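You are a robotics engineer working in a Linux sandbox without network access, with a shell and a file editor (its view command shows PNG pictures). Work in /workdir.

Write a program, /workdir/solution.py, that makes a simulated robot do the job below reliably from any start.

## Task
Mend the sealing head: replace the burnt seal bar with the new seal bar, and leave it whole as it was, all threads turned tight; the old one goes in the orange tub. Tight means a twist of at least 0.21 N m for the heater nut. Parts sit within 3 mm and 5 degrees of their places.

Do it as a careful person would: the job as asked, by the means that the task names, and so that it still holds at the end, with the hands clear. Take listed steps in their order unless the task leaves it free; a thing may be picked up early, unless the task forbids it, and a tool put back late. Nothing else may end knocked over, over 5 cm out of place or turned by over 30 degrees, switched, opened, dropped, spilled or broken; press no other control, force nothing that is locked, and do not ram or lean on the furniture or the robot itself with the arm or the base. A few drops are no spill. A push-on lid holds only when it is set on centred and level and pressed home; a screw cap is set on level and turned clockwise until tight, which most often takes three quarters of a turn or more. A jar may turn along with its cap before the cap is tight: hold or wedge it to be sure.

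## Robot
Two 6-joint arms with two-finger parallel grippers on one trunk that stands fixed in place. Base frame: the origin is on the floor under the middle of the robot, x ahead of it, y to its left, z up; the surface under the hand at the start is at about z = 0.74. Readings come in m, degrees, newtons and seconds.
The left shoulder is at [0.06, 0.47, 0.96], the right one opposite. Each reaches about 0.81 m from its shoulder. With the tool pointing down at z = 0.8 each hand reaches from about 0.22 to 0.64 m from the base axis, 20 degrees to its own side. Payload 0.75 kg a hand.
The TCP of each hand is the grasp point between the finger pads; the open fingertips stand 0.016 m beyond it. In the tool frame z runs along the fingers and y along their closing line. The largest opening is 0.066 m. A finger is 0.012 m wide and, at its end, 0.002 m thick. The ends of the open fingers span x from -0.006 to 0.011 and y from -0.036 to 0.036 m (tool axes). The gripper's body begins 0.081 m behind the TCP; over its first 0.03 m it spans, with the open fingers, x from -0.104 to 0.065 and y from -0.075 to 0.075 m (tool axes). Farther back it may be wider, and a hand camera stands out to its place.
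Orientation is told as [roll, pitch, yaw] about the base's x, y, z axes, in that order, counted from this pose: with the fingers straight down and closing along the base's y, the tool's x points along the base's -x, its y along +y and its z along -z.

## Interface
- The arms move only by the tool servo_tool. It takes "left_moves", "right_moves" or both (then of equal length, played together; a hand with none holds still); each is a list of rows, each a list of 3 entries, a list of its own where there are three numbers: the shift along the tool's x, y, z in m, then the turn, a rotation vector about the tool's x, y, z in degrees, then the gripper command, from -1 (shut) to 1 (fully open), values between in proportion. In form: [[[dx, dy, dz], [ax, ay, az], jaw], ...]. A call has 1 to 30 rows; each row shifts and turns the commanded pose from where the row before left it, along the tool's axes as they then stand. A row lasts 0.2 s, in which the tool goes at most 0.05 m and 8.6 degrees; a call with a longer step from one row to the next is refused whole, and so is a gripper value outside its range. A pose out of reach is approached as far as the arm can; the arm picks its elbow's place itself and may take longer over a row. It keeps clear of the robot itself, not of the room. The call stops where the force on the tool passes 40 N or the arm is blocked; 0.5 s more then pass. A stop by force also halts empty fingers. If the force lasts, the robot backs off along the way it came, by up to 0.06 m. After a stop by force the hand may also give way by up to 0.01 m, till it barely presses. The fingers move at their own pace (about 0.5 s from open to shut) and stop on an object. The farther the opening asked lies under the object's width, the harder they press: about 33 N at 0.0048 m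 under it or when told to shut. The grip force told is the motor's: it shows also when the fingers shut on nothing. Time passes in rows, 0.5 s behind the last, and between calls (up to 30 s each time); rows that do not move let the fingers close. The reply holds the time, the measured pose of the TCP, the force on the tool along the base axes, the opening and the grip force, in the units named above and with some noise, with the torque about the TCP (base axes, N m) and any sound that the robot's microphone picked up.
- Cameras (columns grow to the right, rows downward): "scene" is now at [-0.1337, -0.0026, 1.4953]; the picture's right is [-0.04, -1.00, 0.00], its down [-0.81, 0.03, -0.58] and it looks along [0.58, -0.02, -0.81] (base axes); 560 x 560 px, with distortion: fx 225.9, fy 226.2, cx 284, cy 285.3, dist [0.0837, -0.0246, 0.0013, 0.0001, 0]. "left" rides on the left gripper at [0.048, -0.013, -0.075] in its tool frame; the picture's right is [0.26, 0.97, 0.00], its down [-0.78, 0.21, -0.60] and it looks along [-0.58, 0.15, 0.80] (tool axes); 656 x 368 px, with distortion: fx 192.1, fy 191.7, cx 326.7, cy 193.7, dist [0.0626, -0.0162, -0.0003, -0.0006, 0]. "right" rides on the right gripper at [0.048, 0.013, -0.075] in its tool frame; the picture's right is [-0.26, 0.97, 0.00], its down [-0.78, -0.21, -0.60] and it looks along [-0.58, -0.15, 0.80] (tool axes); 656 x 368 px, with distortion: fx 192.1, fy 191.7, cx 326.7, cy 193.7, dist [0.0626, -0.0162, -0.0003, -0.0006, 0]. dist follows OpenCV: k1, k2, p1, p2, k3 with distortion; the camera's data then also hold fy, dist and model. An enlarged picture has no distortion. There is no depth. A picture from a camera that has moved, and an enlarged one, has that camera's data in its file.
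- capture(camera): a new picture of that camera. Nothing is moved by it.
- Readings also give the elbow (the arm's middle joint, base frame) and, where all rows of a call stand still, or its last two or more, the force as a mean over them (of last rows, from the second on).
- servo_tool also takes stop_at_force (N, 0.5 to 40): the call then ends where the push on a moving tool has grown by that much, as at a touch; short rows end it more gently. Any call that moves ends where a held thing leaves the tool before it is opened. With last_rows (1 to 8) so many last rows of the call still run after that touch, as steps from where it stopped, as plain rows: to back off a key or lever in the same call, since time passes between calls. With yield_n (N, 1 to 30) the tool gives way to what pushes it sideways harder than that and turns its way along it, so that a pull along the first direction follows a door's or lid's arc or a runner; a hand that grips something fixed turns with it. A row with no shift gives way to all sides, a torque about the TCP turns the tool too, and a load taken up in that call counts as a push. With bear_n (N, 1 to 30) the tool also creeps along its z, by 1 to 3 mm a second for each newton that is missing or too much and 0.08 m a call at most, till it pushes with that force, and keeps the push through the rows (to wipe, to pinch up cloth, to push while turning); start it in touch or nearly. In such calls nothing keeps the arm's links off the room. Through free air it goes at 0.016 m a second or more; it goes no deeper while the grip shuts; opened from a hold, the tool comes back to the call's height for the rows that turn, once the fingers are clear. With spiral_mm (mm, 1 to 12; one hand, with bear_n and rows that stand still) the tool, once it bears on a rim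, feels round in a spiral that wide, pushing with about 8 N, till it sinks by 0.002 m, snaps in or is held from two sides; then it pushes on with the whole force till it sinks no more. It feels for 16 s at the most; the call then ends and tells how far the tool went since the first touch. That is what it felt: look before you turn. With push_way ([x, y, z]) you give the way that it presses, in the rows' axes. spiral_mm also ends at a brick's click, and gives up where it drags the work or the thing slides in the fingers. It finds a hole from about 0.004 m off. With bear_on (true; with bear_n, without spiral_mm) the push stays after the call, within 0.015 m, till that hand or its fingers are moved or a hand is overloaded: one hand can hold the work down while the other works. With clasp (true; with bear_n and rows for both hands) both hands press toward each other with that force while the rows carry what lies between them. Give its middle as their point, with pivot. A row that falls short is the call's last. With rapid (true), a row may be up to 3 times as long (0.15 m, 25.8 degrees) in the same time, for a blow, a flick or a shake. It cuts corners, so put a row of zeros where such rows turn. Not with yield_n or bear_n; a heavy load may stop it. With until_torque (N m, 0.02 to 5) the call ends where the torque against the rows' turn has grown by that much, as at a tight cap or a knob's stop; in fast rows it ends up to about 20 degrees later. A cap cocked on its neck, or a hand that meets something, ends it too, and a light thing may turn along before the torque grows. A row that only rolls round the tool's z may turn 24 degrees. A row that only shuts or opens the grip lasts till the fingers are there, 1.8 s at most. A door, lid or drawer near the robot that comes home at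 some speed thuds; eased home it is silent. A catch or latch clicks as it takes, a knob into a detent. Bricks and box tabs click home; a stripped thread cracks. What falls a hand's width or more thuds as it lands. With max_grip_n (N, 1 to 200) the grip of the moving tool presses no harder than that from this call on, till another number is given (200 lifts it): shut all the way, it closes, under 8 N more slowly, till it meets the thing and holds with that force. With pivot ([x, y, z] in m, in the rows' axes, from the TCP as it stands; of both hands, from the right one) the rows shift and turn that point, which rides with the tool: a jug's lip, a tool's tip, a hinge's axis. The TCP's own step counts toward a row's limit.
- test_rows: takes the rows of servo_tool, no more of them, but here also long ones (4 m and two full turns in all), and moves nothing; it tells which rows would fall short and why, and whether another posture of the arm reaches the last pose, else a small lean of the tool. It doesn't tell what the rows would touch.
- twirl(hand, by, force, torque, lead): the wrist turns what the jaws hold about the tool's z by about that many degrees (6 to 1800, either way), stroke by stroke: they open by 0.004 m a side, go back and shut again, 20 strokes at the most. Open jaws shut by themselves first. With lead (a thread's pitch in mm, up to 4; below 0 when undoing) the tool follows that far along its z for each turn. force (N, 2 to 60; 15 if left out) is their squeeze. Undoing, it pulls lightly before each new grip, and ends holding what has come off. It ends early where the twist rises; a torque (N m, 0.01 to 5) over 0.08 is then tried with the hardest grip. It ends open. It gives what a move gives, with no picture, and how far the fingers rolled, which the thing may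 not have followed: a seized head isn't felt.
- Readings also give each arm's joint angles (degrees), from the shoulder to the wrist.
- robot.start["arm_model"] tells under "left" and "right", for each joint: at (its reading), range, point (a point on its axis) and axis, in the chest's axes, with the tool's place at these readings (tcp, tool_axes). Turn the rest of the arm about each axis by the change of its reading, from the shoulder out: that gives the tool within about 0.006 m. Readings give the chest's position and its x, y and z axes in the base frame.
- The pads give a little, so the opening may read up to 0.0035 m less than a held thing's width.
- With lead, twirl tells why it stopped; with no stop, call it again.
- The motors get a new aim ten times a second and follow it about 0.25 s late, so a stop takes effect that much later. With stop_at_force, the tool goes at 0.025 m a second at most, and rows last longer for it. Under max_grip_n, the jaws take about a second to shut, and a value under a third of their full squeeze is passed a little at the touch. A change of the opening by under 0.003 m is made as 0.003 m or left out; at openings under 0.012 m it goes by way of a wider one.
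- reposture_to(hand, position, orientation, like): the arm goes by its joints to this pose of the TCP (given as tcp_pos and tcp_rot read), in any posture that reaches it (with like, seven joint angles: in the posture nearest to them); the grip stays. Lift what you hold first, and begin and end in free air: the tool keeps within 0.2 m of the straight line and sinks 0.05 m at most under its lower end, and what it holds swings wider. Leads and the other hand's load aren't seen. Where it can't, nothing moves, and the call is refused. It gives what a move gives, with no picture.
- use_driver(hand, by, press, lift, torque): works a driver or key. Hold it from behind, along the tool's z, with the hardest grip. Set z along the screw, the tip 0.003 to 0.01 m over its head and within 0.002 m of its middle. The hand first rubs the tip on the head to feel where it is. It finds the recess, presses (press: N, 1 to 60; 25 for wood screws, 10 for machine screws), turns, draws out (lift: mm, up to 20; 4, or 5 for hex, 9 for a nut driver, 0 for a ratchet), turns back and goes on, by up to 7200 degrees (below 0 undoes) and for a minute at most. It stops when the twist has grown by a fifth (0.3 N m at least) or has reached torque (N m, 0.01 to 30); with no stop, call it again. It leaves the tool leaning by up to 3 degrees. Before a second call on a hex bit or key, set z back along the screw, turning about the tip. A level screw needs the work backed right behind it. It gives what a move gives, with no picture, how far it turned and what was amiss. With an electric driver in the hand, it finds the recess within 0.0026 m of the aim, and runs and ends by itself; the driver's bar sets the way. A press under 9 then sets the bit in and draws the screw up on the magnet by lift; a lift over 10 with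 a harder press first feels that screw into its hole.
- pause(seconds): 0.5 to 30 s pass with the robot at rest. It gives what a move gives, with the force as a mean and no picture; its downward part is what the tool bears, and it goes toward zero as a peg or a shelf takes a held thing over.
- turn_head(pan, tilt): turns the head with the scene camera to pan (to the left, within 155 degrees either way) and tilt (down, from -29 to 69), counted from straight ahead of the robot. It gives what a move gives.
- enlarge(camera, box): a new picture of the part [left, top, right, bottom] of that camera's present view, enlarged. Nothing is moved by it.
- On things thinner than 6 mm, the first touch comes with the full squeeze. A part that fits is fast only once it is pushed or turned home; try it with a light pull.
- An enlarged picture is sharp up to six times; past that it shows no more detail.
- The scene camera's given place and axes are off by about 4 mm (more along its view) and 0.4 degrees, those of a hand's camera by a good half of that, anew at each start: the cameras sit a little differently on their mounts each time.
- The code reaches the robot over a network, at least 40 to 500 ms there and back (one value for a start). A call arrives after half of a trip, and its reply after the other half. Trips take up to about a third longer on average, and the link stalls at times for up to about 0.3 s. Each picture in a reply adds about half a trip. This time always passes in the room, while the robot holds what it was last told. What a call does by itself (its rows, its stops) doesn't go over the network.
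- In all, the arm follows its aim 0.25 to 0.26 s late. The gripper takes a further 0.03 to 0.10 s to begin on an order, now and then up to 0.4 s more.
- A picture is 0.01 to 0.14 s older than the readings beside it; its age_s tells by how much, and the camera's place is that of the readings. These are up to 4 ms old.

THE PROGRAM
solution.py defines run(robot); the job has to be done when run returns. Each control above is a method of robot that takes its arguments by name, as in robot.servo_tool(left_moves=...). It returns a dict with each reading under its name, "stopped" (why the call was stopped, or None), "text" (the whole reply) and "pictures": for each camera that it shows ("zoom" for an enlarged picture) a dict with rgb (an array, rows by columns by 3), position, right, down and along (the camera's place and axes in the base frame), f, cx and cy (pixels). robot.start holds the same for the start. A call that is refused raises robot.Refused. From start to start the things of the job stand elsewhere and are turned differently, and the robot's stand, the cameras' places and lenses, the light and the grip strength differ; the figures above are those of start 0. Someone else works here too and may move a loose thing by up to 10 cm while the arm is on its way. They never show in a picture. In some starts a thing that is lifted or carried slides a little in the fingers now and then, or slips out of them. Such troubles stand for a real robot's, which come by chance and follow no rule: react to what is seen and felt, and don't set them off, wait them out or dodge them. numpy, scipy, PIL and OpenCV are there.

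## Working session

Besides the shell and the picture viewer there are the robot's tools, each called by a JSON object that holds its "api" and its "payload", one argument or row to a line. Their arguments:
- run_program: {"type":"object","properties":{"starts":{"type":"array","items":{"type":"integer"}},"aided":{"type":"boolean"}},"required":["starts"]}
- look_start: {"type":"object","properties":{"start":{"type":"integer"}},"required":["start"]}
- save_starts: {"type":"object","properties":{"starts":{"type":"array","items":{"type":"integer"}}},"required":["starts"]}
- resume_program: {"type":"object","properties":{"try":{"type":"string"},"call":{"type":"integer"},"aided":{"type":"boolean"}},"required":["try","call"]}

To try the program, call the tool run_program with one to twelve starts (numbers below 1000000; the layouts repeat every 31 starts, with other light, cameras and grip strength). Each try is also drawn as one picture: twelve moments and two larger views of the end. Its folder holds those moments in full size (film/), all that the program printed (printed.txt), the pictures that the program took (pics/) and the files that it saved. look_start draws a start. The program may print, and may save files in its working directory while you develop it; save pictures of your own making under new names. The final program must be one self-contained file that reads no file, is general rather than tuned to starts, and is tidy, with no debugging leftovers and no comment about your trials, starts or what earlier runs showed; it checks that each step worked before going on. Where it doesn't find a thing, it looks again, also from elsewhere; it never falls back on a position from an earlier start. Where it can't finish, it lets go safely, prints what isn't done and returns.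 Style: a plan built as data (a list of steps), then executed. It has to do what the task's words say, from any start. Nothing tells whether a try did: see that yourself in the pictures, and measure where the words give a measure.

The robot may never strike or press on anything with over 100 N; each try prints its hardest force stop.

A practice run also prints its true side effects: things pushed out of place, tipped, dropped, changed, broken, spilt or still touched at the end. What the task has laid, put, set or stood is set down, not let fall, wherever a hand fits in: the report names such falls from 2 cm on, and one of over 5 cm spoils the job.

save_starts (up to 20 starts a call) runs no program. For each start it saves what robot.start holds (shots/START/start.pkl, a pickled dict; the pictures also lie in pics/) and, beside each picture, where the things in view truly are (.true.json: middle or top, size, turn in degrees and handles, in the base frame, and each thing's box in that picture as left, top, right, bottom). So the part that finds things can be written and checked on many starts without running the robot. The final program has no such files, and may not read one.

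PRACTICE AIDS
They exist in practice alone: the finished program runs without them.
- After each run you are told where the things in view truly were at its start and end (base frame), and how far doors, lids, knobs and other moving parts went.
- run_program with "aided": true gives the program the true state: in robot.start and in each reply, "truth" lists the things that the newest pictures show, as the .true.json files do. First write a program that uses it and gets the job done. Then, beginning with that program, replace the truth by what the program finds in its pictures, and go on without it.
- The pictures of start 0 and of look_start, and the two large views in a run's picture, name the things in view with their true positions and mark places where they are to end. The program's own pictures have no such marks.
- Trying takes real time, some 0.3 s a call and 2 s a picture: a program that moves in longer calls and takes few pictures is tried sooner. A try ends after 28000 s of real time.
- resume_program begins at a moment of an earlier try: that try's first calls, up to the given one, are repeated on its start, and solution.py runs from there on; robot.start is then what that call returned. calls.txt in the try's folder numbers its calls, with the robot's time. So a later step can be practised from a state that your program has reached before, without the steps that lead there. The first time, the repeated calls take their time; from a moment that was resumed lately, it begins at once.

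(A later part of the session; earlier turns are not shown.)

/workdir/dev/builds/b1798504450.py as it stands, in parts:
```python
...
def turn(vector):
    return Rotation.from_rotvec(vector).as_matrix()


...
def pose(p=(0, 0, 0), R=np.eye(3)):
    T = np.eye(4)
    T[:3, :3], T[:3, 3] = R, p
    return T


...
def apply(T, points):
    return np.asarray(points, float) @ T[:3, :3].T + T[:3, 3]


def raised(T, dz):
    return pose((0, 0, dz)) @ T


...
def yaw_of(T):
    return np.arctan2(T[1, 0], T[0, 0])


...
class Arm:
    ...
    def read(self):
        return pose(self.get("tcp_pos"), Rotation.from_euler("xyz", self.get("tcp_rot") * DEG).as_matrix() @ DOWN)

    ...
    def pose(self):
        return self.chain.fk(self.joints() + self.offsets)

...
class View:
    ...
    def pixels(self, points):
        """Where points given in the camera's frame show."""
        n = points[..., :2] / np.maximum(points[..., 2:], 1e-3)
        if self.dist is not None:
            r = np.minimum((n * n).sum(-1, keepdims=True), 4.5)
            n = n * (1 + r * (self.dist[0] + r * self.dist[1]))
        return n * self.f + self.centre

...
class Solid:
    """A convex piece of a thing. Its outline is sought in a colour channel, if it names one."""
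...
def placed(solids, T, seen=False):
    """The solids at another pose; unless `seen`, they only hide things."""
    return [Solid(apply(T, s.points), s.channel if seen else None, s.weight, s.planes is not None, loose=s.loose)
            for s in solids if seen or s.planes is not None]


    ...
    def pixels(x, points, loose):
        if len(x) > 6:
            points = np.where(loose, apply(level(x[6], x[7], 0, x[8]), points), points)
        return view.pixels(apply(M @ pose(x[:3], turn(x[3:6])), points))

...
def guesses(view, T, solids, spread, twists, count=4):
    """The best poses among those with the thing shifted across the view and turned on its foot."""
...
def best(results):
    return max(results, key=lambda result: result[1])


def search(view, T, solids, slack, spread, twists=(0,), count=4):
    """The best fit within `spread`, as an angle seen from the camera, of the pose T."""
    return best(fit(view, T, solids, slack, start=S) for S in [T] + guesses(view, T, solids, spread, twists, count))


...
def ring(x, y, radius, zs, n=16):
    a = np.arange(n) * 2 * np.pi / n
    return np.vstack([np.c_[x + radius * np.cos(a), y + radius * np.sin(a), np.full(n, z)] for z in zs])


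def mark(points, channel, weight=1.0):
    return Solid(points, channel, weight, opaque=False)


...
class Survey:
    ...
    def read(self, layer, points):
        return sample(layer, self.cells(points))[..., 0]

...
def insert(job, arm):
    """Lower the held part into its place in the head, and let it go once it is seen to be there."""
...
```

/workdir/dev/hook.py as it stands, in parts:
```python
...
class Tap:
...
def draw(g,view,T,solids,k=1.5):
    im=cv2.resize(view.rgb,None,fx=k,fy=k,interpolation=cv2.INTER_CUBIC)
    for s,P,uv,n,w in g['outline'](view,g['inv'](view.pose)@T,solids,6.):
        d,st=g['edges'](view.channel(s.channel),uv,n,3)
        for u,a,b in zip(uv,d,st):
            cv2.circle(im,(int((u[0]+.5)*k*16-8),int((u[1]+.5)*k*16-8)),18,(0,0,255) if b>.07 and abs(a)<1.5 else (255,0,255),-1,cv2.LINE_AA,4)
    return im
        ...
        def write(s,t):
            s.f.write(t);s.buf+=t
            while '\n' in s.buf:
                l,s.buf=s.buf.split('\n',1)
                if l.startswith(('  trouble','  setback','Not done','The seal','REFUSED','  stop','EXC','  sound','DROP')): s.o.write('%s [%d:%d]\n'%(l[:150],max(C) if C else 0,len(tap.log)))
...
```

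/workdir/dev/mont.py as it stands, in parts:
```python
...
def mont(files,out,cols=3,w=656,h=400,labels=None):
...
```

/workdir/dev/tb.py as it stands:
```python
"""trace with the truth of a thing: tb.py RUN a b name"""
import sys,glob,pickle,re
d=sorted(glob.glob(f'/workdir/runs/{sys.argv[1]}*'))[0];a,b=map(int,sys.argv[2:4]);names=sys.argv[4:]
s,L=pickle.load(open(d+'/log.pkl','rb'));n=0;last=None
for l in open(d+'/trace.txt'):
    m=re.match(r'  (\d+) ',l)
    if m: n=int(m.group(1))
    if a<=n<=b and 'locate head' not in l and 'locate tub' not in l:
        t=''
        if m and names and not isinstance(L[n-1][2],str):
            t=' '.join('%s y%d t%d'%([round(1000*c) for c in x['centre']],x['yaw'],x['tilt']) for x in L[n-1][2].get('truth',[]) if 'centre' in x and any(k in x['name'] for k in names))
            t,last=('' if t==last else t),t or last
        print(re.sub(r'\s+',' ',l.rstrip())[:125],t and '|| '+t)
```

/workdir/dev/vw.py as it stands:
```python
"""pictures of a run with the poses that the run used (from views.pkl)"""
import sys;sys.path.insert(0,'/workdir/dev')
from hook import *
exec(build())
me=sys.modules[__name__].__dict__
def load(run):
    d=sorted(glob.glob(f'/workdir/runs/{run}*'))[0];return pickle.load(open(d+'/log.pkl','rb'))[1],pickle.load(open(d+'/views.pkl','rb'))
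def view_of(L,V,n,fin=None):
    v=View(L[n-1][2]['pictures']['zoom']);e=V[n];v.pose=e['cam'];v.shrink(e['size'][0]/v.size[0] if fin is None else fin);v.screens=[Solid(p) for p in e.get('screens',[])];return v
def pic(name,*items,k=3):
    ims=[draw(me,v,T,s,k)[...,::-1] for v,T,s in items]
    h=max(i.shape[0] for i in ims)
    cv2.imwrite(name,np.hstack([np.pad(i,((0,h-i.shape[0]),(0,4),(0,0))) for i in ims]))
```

```bash
cd /workdir; python3 dev/slips.py 02 | cut -c1-330; python3 dev/tb.py 039_start27 365 500 "heater block" | cut -c1-170
```

```text
029_start27 45 stopped in row 6 (left hand): the held thing left the tool;  from [404. 197. 806.] at [374. 236. 838.] rows 6 dt 2.9  []
029_start29 59 stopped in row 5 (left hand): the held thing left the tool;  from [468. 186. 808.] at [447. 213. 826.] rows 7 dt 2.4  [('new seal bar', [465, 176, 750], 0), ('new seal bar', [465, 176, 750], 0), ('new seal bar', [465, 176, 750], 0)]
029_start29 78 stopped in row 9 (left hand): the held thing left the tool;  from [468. 174. 760.] at [469. 172. 794.] rows 11 dt 2.7  [('new seal bar', [466, 174, 750], 0), ('new seal bar', [466, 174, 750], 0), ('new seal bar', [466, 174, 750], 0)]
030_start10 582 stopped in row 1 (left hand): the held thing left the tool;  from [347.  61. 826.] at [345.  58. 826.] rows 1 dt 1.1  [('new seal bar', [357, -8, 773], 3), ('heater block', [357, -10, 797], 2), ('heater nut', [367, 43, 813], 0)]
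030_start10 603 stopped in row 8 (left hand): the held thing left the tool;  from [369.  47. 826.] at [357.  44. 826.] rows 15 dt 2.4  [('new seal bar', [363, -7, 773], 3), ('heater block', [363, -9, 797], 2), ('heater nut', [377, 44, 813], 0)]
030_start10 629 stopped in row 8 (left hand): the held thing left the tool;  from [380.  48. 829.] at [370.  48. 829.] rows 15 dt 3.0  [('new seal bar', [371, -8, 774], 3), ('heater block', [370, -10, 797], 2), ('heater nut', [389, 41, 813], 0)]
030_start10 658 stopped in row 8 (left hand): the held thing left the tool;  from [392.  44. 827.] at [380.  39. 828.] rows 15 dt 2.6  [('new seal bar', [377, -9, 774], 3), ('heater block', [376, -11, 797], 2), ('heater nut', [399, 39, 813], 0)]
030_start10 680 stopped in row 6 (left hand): the held thing left the tool;  from [403.  41. 831.] at [387.  28. 831.] rows 15 dt 2.5  [('new seal bar', [378, -9, 774], 3), ('heater block', [377, -11, 797], 2), ('heater nut', [400, 39, 813], 0)]
030_start10 703 stopped in row 8 (left hand): the held thing left the tool;  from [402.  42. 828.] at [396.  42. 828.] rows 15 dt 2.5  [('new seal bar', [388, -11, 774], 3), ('heater block', [386, -12, 797], 2), ('heater nut', [415, 34, 813], 0)]
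030_start10 729 stopped in row 8 (left hand): the held thing left the tool;  from [419.  38. 829.] at [410.  35. 829.] rows 15 dt 2.7  [('new seal bar', [396, -14, 774], 3), ('heater block', [395, -15, 797], 2), ('heater nut', [428, 28, 813], 0)]
030_start16 23 stopped in row 3 (left hand): the held thing left the tool;  from [324.  -4. 824.] at [327. -13. 841.] rows 3 dt 2.1  [('heater block', [325, -9, 795], 0), ('heater nut', [297, 37, 809], 0), ('heater nut', [354, -55, 809], 0)]
030_start27 265 stopped in row 1 (right hand): the held thing left the tool; from [380.   1. 797.] at [381.   2. 802.] rows 14 dt 1.2  [('burnt seal bar', [378, 9, 773], 8), ('burnt seal bar', [378, 9, 773], 8), ('burnt seal bar', [378, 9, 773], 8)]
030_start29 116 stopped in row 3 (left hand): the held thing left the tool;  from [447.  60. 843.] at [447.  59. 852.] rows 3 dt 1.6  [('heater block', [396, 41, 795], 0), ('heater nut', [446, 62, 816], 0), ('burnt seal bar', [396, 42, 772], 0)]
039_start13 222 stopped in row 6 (right hand): the held thing left the tool; from [334. -48. 853.] at [ 318. -150.  851.] rows 7 dt 3.2  []
039_start25 227 stopped in row 7 (right hand): the held thing left the tool; from [362. -43. 858.] at [ 356. -126.  856.] rows 11 dt 2.7  []
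039_start27 385 stopped in row 5 (left hand): the held thing left the tool;  from [473. 371. 855.] at [440. 283. 856.] rows 17 dt 2.3  [('heater block', [455, 337, 761], 0), ('heater block', [455, 337, 761], 0), ('heater block', [455, 337, 761], 0)]
039_start27 798 stopped in row 11 (left hand): the held thing left the tool; from [418. 380. 764.] at [420. 378. 810.] rows 11 dt 3.7  [('heater block', [420, 381, 761], 0), ('heater block', [420, 381, 761], 0), ('heater block', [420, 381, 761], 0)]
039_start27 918 stopped in row 4 (left hand): the held thing left the tool;  from [430. 386. 810.] at [431. 386. 829.] rows 11 dt 2.2  [('heater block', [432, 387, 761], 0), ('heater block', [432, 387, 761], 0), ('heater block', [432, 387, 761], 0)]
 365 seat new bar rise 0.0 0.77 [-0.2 -0.7 0.1] [-0.4 -0.7 -0.2] || [476, 374, 761] y-60 t0
set the heater block back 
 [step 10 call 365 t 540.8] 
 366 l mv [381. 12. 872.] e [-0.2 0.3 2.1 -0.4 -0.4 0.1] F [ 0. -1. -4.] w 0.0335 
 367 l mv [282. 440. 950.] e [ 1.5 0.2 -0. -0.1 -0.1 -0.3] F [ 5. -2. -0.] w 0.0335 
 370 locate heater block [(1.17, [474, 373]), (1.17, [474, 373])] [466. 374. 748.] 
 371 l mv [470. 372. 855.] e [ 3.6 -1.8 1.1 -0.3 -0.1 -0. ] F [-6. 3. 1.] w 0.0475 
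 372 see heater block 0.57 [ 0.3 0.3 -1. ] [ 0.1 0.1 -0.2] 
 373 l mv [469. 372. 797.] e [ 2.2 -1.7 -0.3 -0.1 0.3 -0.3] F [ 2. -0. 2.] w 0.0475 
 374 see heater block 0.51 [ 0.2 -0.2 -0.6] [ 0.2 -0.1 0.2] 
 375 l mv [468. 372. 787.] e [ 1.3 -1.2 -0.8 -0.2 0.1 -0.1] F [1. 1. 3.] w 0.0475 
 375 l st [468. 372. 787.] e [ 1.3 -1.2 -0.8 -0.2 0.1 -0.1] F [1. 1. 3.] w 0.0475 
 376 l mv [467. 372. 767.] e [ 0.7 -1.2 -0.1 -0.1 0.1 -0. ] F [1. 1. 3.] w 0.0475 
 380 l st [467. 374. 766.] e [ 0.6 0.8 -0.8 0.5 0.3 -0. ] F [-0. 0. 2.] w 0.0475 
 382 l mv [465. 374. 802.] e [-1.4 -0.8 -5.2 -0.1 0.5 0.1] F [ 0. -0. -7.] w 0.0295 || [474, 373, 796] y-60 t0
 383 load 0.60 [ 0.2 -1.5 -0.1] [-0. -0.8 -0. ] 
 held [-0.5 -1.5 20. ] tilt 0.7 
 384 l mv [464. 375. 854.] e [-1.5 1.2 -2.4 0.2 0.2 0.1] F [ 0. -1. -7.] w 0.0295 || [472, 374, 844] y-60 t1
 stop 385 stopped in row 5 (left hand): the held thing left the tool; the commanded pose is now the measured one 
 385 l mv [432. 289. 854.] e [ 99.6 267.1 1.4 0. 0.4 6.8] F [-1. 1. -1.] w 0.0 || [455, 337, 761] y-59 t0
 trouble: the left arm was stopped on its way 
 388 anchor left True 
 389 l mv [277. 440. 951.] e [-3.3 -0.4 1.2 0.1 -0. -0.2] F [ 6. -1. -0.] w 0.01 
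 393 l mv [439. 303. 880.] e [-2. -0.3 5.3 -0.2 -0.1 0.7] F [-6. 3. 1.] w 0.066 
 394 examine heater block 0.96 [-8.3 -5.9 30.4] [-179.9 -0.8 2. ] 
 at [443. 340. 757.] roll -180 yaw -58 || true [([455, 337, 761], -59.0, 0)] 
 394 locate heater block [(1.18, [452, 336]), (1.17, [452, 336]), (0.86, [452, 336])] [443. 340. 744.] 
 395 l mv [441. 341. 851.] e [-1.4 0. 1. 0. 0.1 -0.1] F [ 1. -1. 3.] w 0.047 
 396 see heater block 0.83 [ 3.3 -0.8 -3. ] [-1.2 2.1 0.4] 
 397 l mv [443. 338. 793.] e [-1.3 0.9 1. 0.3 0.2 0.3] F [1. 0. 2.] w 0.047 || [464, 341, 761] y-58 t0
 398 see heater block 0.01 [-0.3 -0. -0.3] [ 0. 0.4 -0. ] || [533, 364, 761] y-55 t0
 trouble: the heater block is not where it was 
 399 l mv [444. 337. 872.] e [ 0.6 -0.8 2.4 0. 0.1 0. ] F [ 0. -1. -4.] w 0.047 || [541, 367, 761] y-56 t0
 400 l mv [280. 440. 950.] e [-0.1 -0.2 0.4 -0.1 -0. -0.2] F [ 6. -1. -0.] w 0.047 
 404 l mv [544. 399. 876.] e [-0.9 -1.5 0.8 -0.2 0.2 -0.1] F [-8. 1. -0.] w 0.066 
 405 examine heater block 0.94 [-3. -1.4 28.3] [179.7 -0.9 0.2] 
 at [535. 368. 755.] roll 180 yaw -55 || true [([541, 367, 761], -56.0, 0)] 
 405 locate heater block [(1.15, [538, 366]), (1.12, [538, 366]), (0.92, [538, 366])] [535. 368. 742.] 
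 406 l mv [534. 368. 847.] e [-0.6 -0.2 -0.8 -0.1 -0. 0.1] F [ 2. -1. 3.] w 0.048 
 407 see heater block 0.85 [-3. -3.8 -0.7] [0.8 4.5 0. ] 
 408 l mv [530. 367. 794.] e [-0.6 -0.1 1. -0. -0. -0.1] F [ 2. -0. 3.] w 0.048 
 409 see heater block 0.88 [-1.3 -0.2 -1.1] [-0.1 -3. -0. ] 
 410 l mv [529. 368. 782.] e [-0.6 -0.5 -0.9 -0.1 -0.1 0.1] F [ 1. -0. 2.] w 0.048 
 410 l st [529. 368. 782.] e [-0.6 -0.5 -0.9 -0.1 -0.1 0.1] F [ 1. -0. 2.] w 0.048 
 411 l mv [530. 368. 762.] e [ 0.7 -0.5 0.8 0. 0.1 0.2] F [-6. 2. 2.] w 0.048 
 411 l st [530. 368. 762.] e [ 0.7 -0.5 0.8 0. 0.1 0.2] F [-6. 2. 2.] w 0.048 
 413 l mv [530. 369. 805.] e [-0.5 1.2 -3.6 0.2 0.5 -0. ] F [ 1. -1. -6.] w 0.0295 || [539, 367, 803] y-56 t1
 414 load 0.90 [ 0.6 -2. 0.2] [-0. -1.2 -0.1] || [539, 367, 804] y-56 t1
 held [ 1.2 -2. -4. ] tilt 180.0 
 415 l mv [529. 370. 856.] e [-0.7 0.4 -1.9 -0. 0. 0.1] F [ 0. -0. -6.] w 0.0295 || [538, 368, 854] y-56 t1
 416 l mv [428. 139. 854.] e [-0.9 1.1 0.3 0.4 -0.3 -0.3] F [ 7. -2. -6.] w 0.0295 || [436, 136, 853] y-1 t46
 417 load 0.95 [-0. -0.3 0.8] [-0. 0. -0.1] 
 held [ 1.2 -2.2 -3.2] tilt 179.9 
 418 l mv! [430. 137. 762.] e [ 1.1 -2.6 4.9 -0.8 -0.3 0.1] F [-7. 5. 8.] w 0.0295 || [438, 134, 762] y0 t48
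 420 l mv [432. 158. 792.] e [ 1.8 -1.2 3.4 -0.2 -0.3 -0. ] F [ 6. -3. -5.] w 0.0395 || [437, 122, 753] y-7 t0
 421 l mv [383. 97. 908.] e [-1.4 -1.3 1.4 -0.6 0.3 0.2] F [ 0. -0. -4.] w 0.066 
 422 see head 0.66 [-1.2 0.3 -0.3] [-0.4 -0.3 -0.3] 
 423 examine heater block 0.75 [-2.1 -3.2 25.6] [179.4 -10.9 -0. ] 
 at [430. 125. 753.] roll 180 yaw -7 || true [([437, 122, 753], -7.0, 0)] 
 424 l mv [280. 439. 950.] e [-0.4 -0.6 -0.3 -0.1 0.1 -0.6] F [ 6. -1. -1.] w 0.066 
 427 locate heater block [(0.96, [430, 118]), (0.88, [430, 119])] [430. 125. 740.] 
 428 l mv [429. 127. 844.] e [-1.1 1.7 -1.6 -0.1 0.1 0. ] F [-7. 6. 0.] w 0.048 
 429 see heater block 0.78 [ 1.7 -3.6 -2.9] [-0.1 -0.1 -0.2] 
 430 l mv [432. 120. 788.] e [ 0.3 -1.2 0.6 0. -0.2 0.2] F [-6. 6. 1.] w 0.048 
 431 see heater block 0.89 [-3.4 -0.2 -3.9] [ 0.6 -0.1 -0.1] 
 432 l mv [428. 121. 774.] e [-0.5 -0.5 -1. -0.3 -0. 0.1] F [ 1. -1. 3.] w 0.048 
 432 l st [428. 121. 774.] e [-0.5 -0.5 -1. -0.3 -0. 0.1] F [ 1. -1. 3.] w 0.048 
 433 l mv [429. 120. 755.] e [ 0.7 -1.8 1.5 -0.1 -0. -0.2] F [-8. 5. 4.] w 0.0481 
 439 l st [429. 120. 755.] e [ 0.6 -1.6 1.3 -0.3 -0.5 -0.2] F [ 8. -8. 13.] w 0.0475 
 441 l mv [429. 125. 853.] e [-0.5 0.1 -5.5 0.3 0.8 0. ] F [ 0. -1. -7.] w 0.0295 || [436, 123, 850] y-8 t1
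 442 load 0.86 [-0.7 -1.8 1. ] [-0. -0.2 0. ] 
 held [ 0.1 -1.8 -2.7] tilt 179.8 
 443 l mv [429. 125. 857.] e [-0.5 0.1 -2.8 0. -0. 0. ] F [ 1. 0. -6.] w 0.0295 || [436, 123, 854] y-8 t1
 444 l mv [433. 391. 851.] e [-0.7 -0.4 -3.4 0.3 0.1 0. ] F [-10. 1. -1.] w 0.0295 || [439, 389, 850] y-90 t47
 445 load 0.89 [-1.1 -0.6 0. ] [-0. 0.8 0. ] 
 held [-1. -2.4 -2.7] tilt 179.0 
 446 l mv! [434. 393. 770.] e [0.7 0.3 4.3 0.1 0.4 0.1] F [-14. 2. 14.] w 0.0294 || [441, 390, 769] y-90 t47
 448 l mv [459. 394. 795.] e [-0.8 0.2 -0.6 0. 0.1 -0.2] F [-11. 0. 2.] w 0.0394 || [425, 390, 761] y-90 t0
 449 l mv [439. 433. 877.] e [-0.8 0.4 1.9 0. 0.2 -0.2] F [ 8. -1. -2.] w 0.066 
 450 examine heater block 0.97 [ 4. -16.3 23.8] [179.2 0.6 -0.6] 
 at [417. 395. 751.] roll 179 yaw -89 || true [([425, 390, 761], -90.0, 0)] 
 451 l mv [278. 440. 950.] e [-1.5 -0.1 -0.5 0. 0.1 0. ] F [ 6. -0. -1.] w 0.066 
 454 locate heater block [(1.14, [422, 389]), (1.12, [422, 389])] [417. 395. 738.] 
 455 l mv [417. 395. 844.] e [ 0.2 0.7 0.1 0. -0.2 0. ] F [-6. 1. 1.] w 0.048 
 456 see heater block 0.92 [ 1.6 -3.3 3.5] [1.1 2.9 0.1] 
 457 l mv [414. 392. 793.] e [-0.1 -0.4 0.7 0.1 0.1 0.3] F [1. 0. 2.] w 0.048 
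 458 see heater block 0.94 [ 0.1 0.3 -1.1] [ 0.3 -1.5 -0.1] 
 459 l mv [412. 394. 780.] e [-1.4 1. -1.9 0.2 0.5 -0.1] F [-1. -0. 3.] w 0.048 
 459 l st [412. 394. 780.] e [-1.4 1. -1.9 0.2 0.5 -0.1] F [-1. -0. 3.] w 0.048 
 460 l mv [415. 393. 763.] e [ 1.3 0.5 1.5 0.2 -0.1 -0.1] F [-1. 2. 21.] w 0.0484 
 466 l st [415. 392. 763.] e [ 1.1 -0.1 1.5 -0.3 -0.7 -0.4] F [ 5. -0. 21.] w 0.0479 
 stop 467 stopped in row 1 (left hand): the force on the tool passed its limit at 40 N (the readings are from after the stop) 
 468 l mv [410. 392. 812.] e [ 1.7 -0.5 3.2 -0.3 -0.8 -0.1] F [-0. -0. -8.] w 0.0295 || [419, 389, 810] y-89 t1
 469 load 0.74 [ 0.7 -1.2 3.6] [-0. -3.5 -0. ] 
 held [ 0.7 -1.2 0.1] tilt 178.5 
 470 l mv [411. 392. 866.] e [ 0.6 0.6 3.2 0. -0.7 0. ] F [ 1. 0. -7.] w 0.0295 || [419, 389, 863] y-89 t1
 471 anchor left True 
 472 l mv [427. 144. 858.] e [-1.7 3. -4.3 0.6 -0.1 -0.2] F [-6. 4. 1.] w 0.0295 || [436, 141, 857] y-1 t46
 473 load 0.69 [-0.7 -0.2 0.2] [ 0. -0.8 -0. ] || [436, 140, 856] y-1 t46
 held [-0. -1.4 0.3] tilt 177.7 
 474 l mv! [429. 140. 763.] e [ 1.1 -1.7 2.8 -0.4 -0.5 0. ] F [-7. 2. 5.] w 0.0295 || [438, 136, 762] y-1 t47
 476 l mv [429. 164. 790.] e [-1.1 0.6 0.4 -0.2 0.3 0.1] F [ 5. -3. -5.] w 0.0395 || [436, 121, 753] y-8 t0
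 477 l mv [382. 98. 909.] e [-0.4 -0.4 2. -0.2 0. 0.2] F [-0. -1. -3.] w 0.066 
 478 see head 0.69 [-0. -0.4 0.2] [-0.2 -0.2 -0.2] 
 479 examine heater block 0.74 [-1.8 -3.2 25.7] [179.6 -11.6 0. ] 
 at [429. 126. 753.] roll 180 yaw -7 || true [([436, 121, 753], -8.0, 0)] 
 480 l mv [278. 438. 950.] e [-2.2 -1.5 0.2 -0.2 0.3 -0.1] F [ 6. -0. 0.] w 0.066 
 483 locate heater block [(1.0, [429, 118]), (0.94, [429, 118])] [429. 126. 740.] 
 484 l mv [428. 128. 844.] e [-0.7 2. -1.6 0.2 -0.1 0.2] F [-5. 5. 0.] w 0.047 
 485 see heater block 0.80 [-3.5 -3.4 -3.4] [ 0.3 -0. -0.2] 
 486 l mv [424. 124. 786.] e [-1.6 0.7 -1.4 0.1 0.4 0.2] F [ 1. -2. 1.] w 0.047 
 487 see heater block 0.89 [ 0.2 -0.7 -2.3] [ 0.4 -0.2 -0.1] 
 488 l mv [427. 120. 778.] e [ 2.2 -1.9 1.7 -0.2 -0.4 -0.2] F [-4. 4. 2.] w 0.047 
 489 l st [426. 121. 777.] e [ 0.7 -0.9 0.8 0.2 0. 0.1] F [-3. 4. 1.] w 0.047 
 490 l mv [423. 122. 756.] e [-2.6 0.1 0.5 0.1 0.5 -0.2] F [ 0. -1. 11.] w 0.0472 
 496 l st [423. 122. 755.] e [-2. -0.2 0.3 -0.1 -0.1 0.1] F [-14. 5. 25.] w 0.0481 
 stop 497 stopped in row 1 (left hand): the force on the tool passed its limit at 40 N (the readings are from after the stop) 
 498 l mv [429. 121. 865.] e [ 3.2 -3.1 7.5 -0.8 -1.3 -0.2] F [ 2. -0. -6.] w 0.0295 || [440, 117, 862] y-9 t2
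 499 load 0.69 [-2.1 -1.6 2.3] [0. 0.8 0.1] 
 held [-4.1 -1.6 -2.3] tilt 179.3 
 500 anchor left True || [443, 117, 863] y-10 t2
```

```bash
cd /workdir; cat dev/mont.py; ls runs/039_start13 | head -30; cd runs/039_start13; python3 ../../dev/mont.py ../../dev/a.png 3 640 480 v232.jpg v233.jpg v235.jpg v236.jpg ../039_start25/v238.jpg ../039_start25/v241.jpg
```

```text
import sys
from PIL import Image,ImageDraw
def mont(files,out,cols=3,w=656,h=400,labels=None):
    rows=(len(files)+cols-1)//cols
    W=Image.new('RGB',(cols*w,rows*h))
    for i,f in enumerate(files):
        im=Image.open(f) if isinstance(f,str) else Image.fromarray(f)
        k=min(w/im.width,h/im.height);im=im.resize((int(im.width*k),int(im.height*k)),Image.LANCZOS)
        W.paste(im,((i%cols)*w,(i//cols)*h))
        lab=labels[i] if labels else (f.split('/')[-1] if isinstance(f,str) else str(i))
        ImageDraw.Draw(W).text(((i%cols)*w+3,(i//cols)*h+3),lab,fill=(255,255,0))
    W.save(out)
if __name__=='__main__':
    mont(sys.argv[5:],sys.argv[1],int(sys.argv[2]),int(sys.argv[3]),int(sys.argv[4]))
calls.txt
ck.pkl
film
film.png
log.pkl
pics
printed.txt
solution.py
trace.txt
v011.jpg
v013.jpg
v021.jpg
v025.jpg
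v027.jpg
v032.jpg
v033.jpg
v039.jpg
v040.jpg
v047.jpg
v048.jpg
v056.jpg
v057.jpg
v065.jpg
v066.jpg
v074.jpg
v075.jpg
v082.jpg
v083.jpg
v090.jpg
v091.jpg
```

View /workdir/dev/a.png

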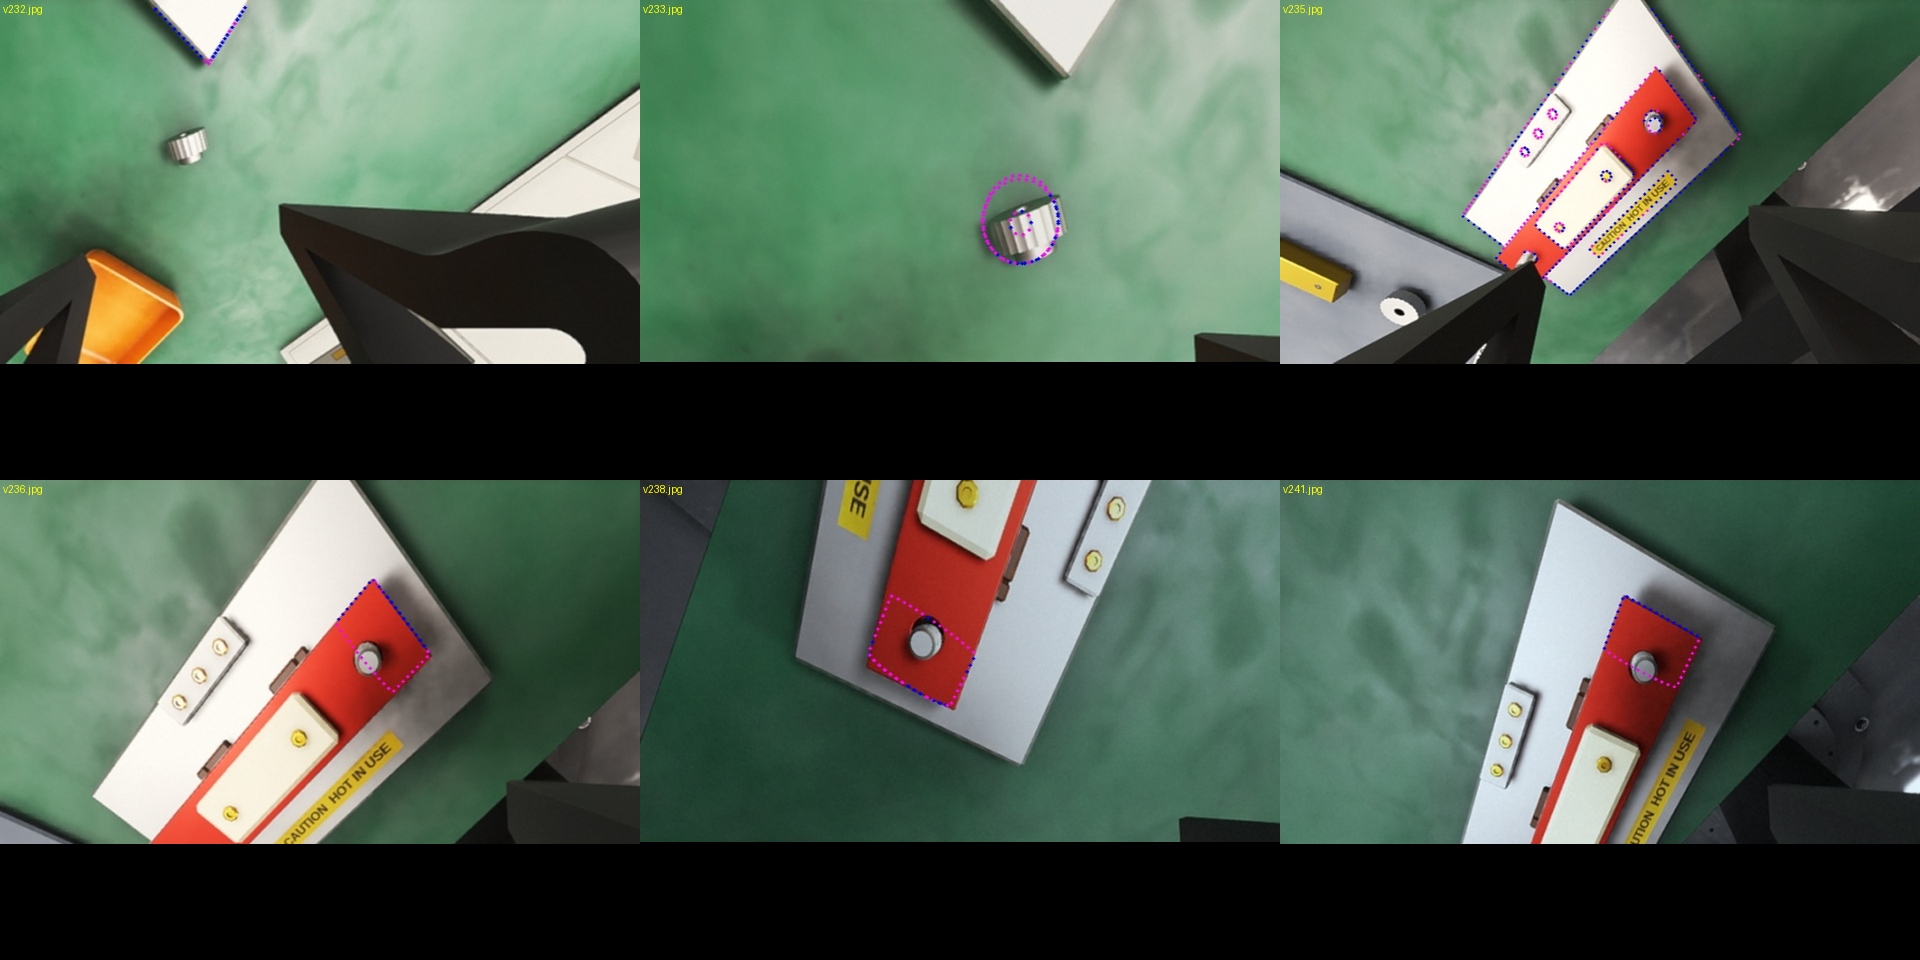

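```bash
cd /workdir; cat > /tmp/v1.py <<'EOF'
import sys;sys.path.insert(0,'/workdir/dev')
from vw import *
from mont import mont
L,V=load('039_start13')
ims=[]
def crop(n,c,r):
    im=np.asarray(L[n-1][2]['pictures']['zoom']['rgb']);print(im.shape);h,w=im.shape[:2];x,y=int(c[0]*w),int(c[1]*h);r=int(r*w)
    return im[max(0,y-r):y+r,max(0,x-r):x+r]
ims=[crop(233,(.6,.63),.11),crop(232,(.29,.4),.06),crop(235,(.19,.84),.07)]
for n in (221,203):
    ims.append(np.asarray(L[n-1][2]['pictures']['zoom']['rgb']))
ims.append(np.asarray(Image.open('/workdir/start0/pics/000_left.png').convert('RGB')) if 0 else np.asarray(L[209-2][2]['pictures']['zoom']['rgb']))
mont(ims,'/workdir/dev/a.png',3,560,480)
print([t for t in L[232][2]['truth'] if 'nut' in t['name']])
EOF
python3 /tmp/v1.py
```

```text
(373, 656, 3)
(373, 656, 3)
(373, 656, 3)
[{'name': 'heater nut', 'centre': [0.403, 0.202, 0.757], 'size': [0.029, 0.029, 0.018], 'yaw': -84.0, 'tilt': 0, 'foot_top_z': [0.748, 0.766]}, {'name': 'heater nut', 'centre': [0.395, -0.128, 0.755], 'size': [0.029, 0.029, 0.018], 'yaw': -129.0, 'tilt': 90, 'foot_top_z': [0.738, 0.771]}]
```

View /workdir/dev/a.png

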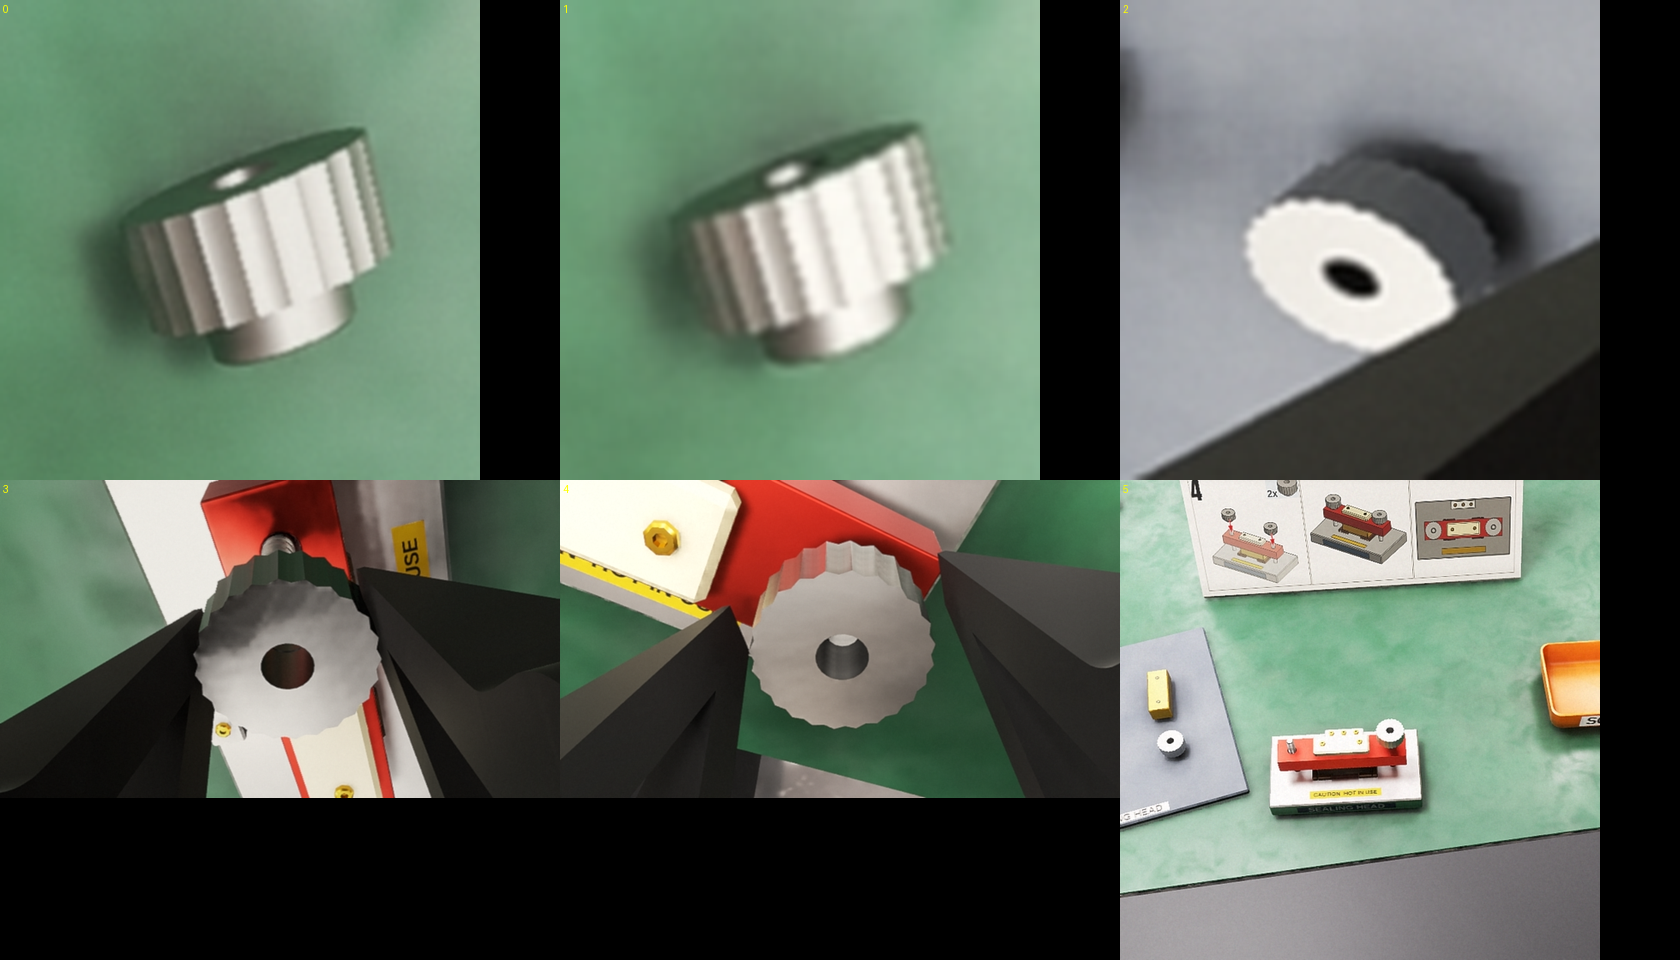

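```bash
cd /workdir; cat > /tmp/v2.py <<'EOF'
import sys;sys.path.insert(0,'/workdir/dev')
from vw import *
L,V=load('039_start13')
v=view_of(L,V,233,1.0);print(v.f,v.pose[:3,3])
def model(zc,rc,rd=.0147):
    return [Solid(ring(0,0,rd,[zc,.018],24),'any'),Solid(ring(0,0,rc,[0,zc],16),'any'),mark(ring(0,0,rd,[.018],24),'any'),mark(ring(0,0,.0042,[.018]),'any')]
T0=V[233]['R']
mid=pose((0,0,.009));lean=mid@pose(R=turn([np.pi/2,0,0]))@inv(mid)
T,sc=search(v,raised(T0,.006),placed(model(.0055,.0083),lean,True),[.02,.02,.01,.05,.05,.3],.1,np.arange(-180,180,10)*DEG,8);print(sc,T[:3,3],yaw_of(T)/DEG)
for rd in (.0143,.0147):
  for zc in (.004,.005,.006,.007):
    print(rd,zc,[round(fit(v,T,placed(model(zc,rc,rd),lean,True),[.005,.005,.003,.05,.05,.1])[1],2) for rc in (.007,.0075,.008,.0085,.009)])
s=placed(model(.005,.008),lean,True);T,sc=fit(v,T,s,[.005,.005,.003,.05,.05,.1])
im=draw(me,v,T,s,6)[...,::-1];u=v.pixels(apply(inv(v.pose),apply(T,[0,0,.009])))*6
cv2.imwrite('/workdir/dev/a.png',im[int(u[1])-400:int(u[1])+400,int(u[0])-400:int(u[0])+400])
EOF
python3 /tmp/v2.py
```

```text
[531. 531.] [ 0.38 -0.11  0.99]
0.15117941335258336 [ 0.4  -0.13  0.75] -0.9961781927031658
0.0143 0.004 [0.12, 0.14, 0.14, 0.1, 0.09]
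0.0143 0.005 [0.14, 0.15, 0.14, 0.14, 0.16]
0.0143 0.006 [0.14, 0.1, 0.11, 0.13, 0.08]
0.0143 0.007 [0.15, 0.14, 0.17, 0.11, 0.07]
0.0147 0.004 [0.13, 0.1, 0.17, 0.09, 0.12]
0.0147 0.005 [0.15, 0.13, 0.18, 0.17, 0.16]
0.0147 0.006 [0.12, 0.1, 0.14, 0.14, 0.14]
0.0147 0.007 [0.11, 0.09, 0.13, 0.14, 0.13]
```

View /workdir/dev/a.png

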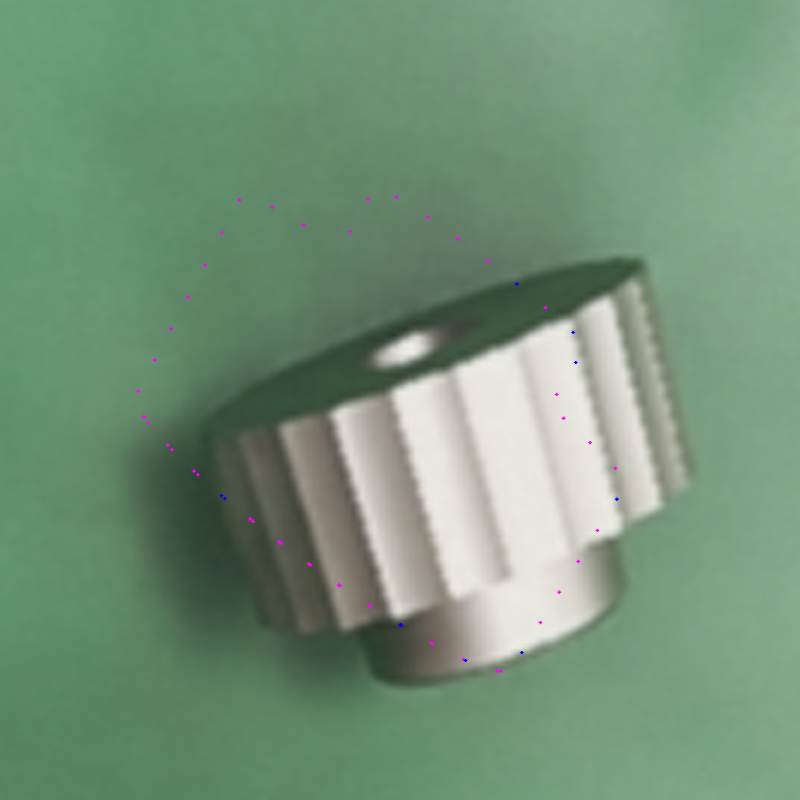

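```bash
cd /workdir; python3 - <<'EOF'
s=open('/tmp/v2.py').read()
s=s.replace("T,sc=search(v,raised(T0,.006),placed(model(.0055,.0083),lean,True),[.02,.02,.01,.05,.05,.3],.1,np.arange(-180,180,10)*DEG,8)","s=placed(model(.0055,.0083),lean,True);T,sc=best(fit(v,S,s,[.02,.02,.01,.05,.05,.3]) for S in guesses(v,raised(T0,.006),s,.1,np.arange(-180,180,10)*DEG,8))")
open('/tmp/v2.py','w').write(s)
EOF
python3 /tmp/v2.py
```

```text
[531. 531.] [ 0.38 -0.11  0.99]
0.7403090000917576 [ 0.41 -0.13  0.75] -129.746130704267
0.0143 0.004 [0.42, 0.43, 0.52, 0.46, 0.49]
0.0143 0.005 [0.47, 0.5, 0.53, 0.58, 0.47]
0.0143 0.006 [0.66, 0.63, 0.57, 0.51, 0.5]
0.0143 0.007 [0.55, 0.55, 0.53, 0.52, 0.46]
0.0147 0.004 [0.51, 0.52, 0.58, 0.6, 0.58]
0.0147 0.005 [0.56, 0.55, 0.63, 0.61, 0.6]
0.0147 0.006 [0.61, 0.66, 0.64, 0.68, 0.65]
0.0147 0.007 [0.55, 0.56, 0.58, 0.57, 0.37]
```

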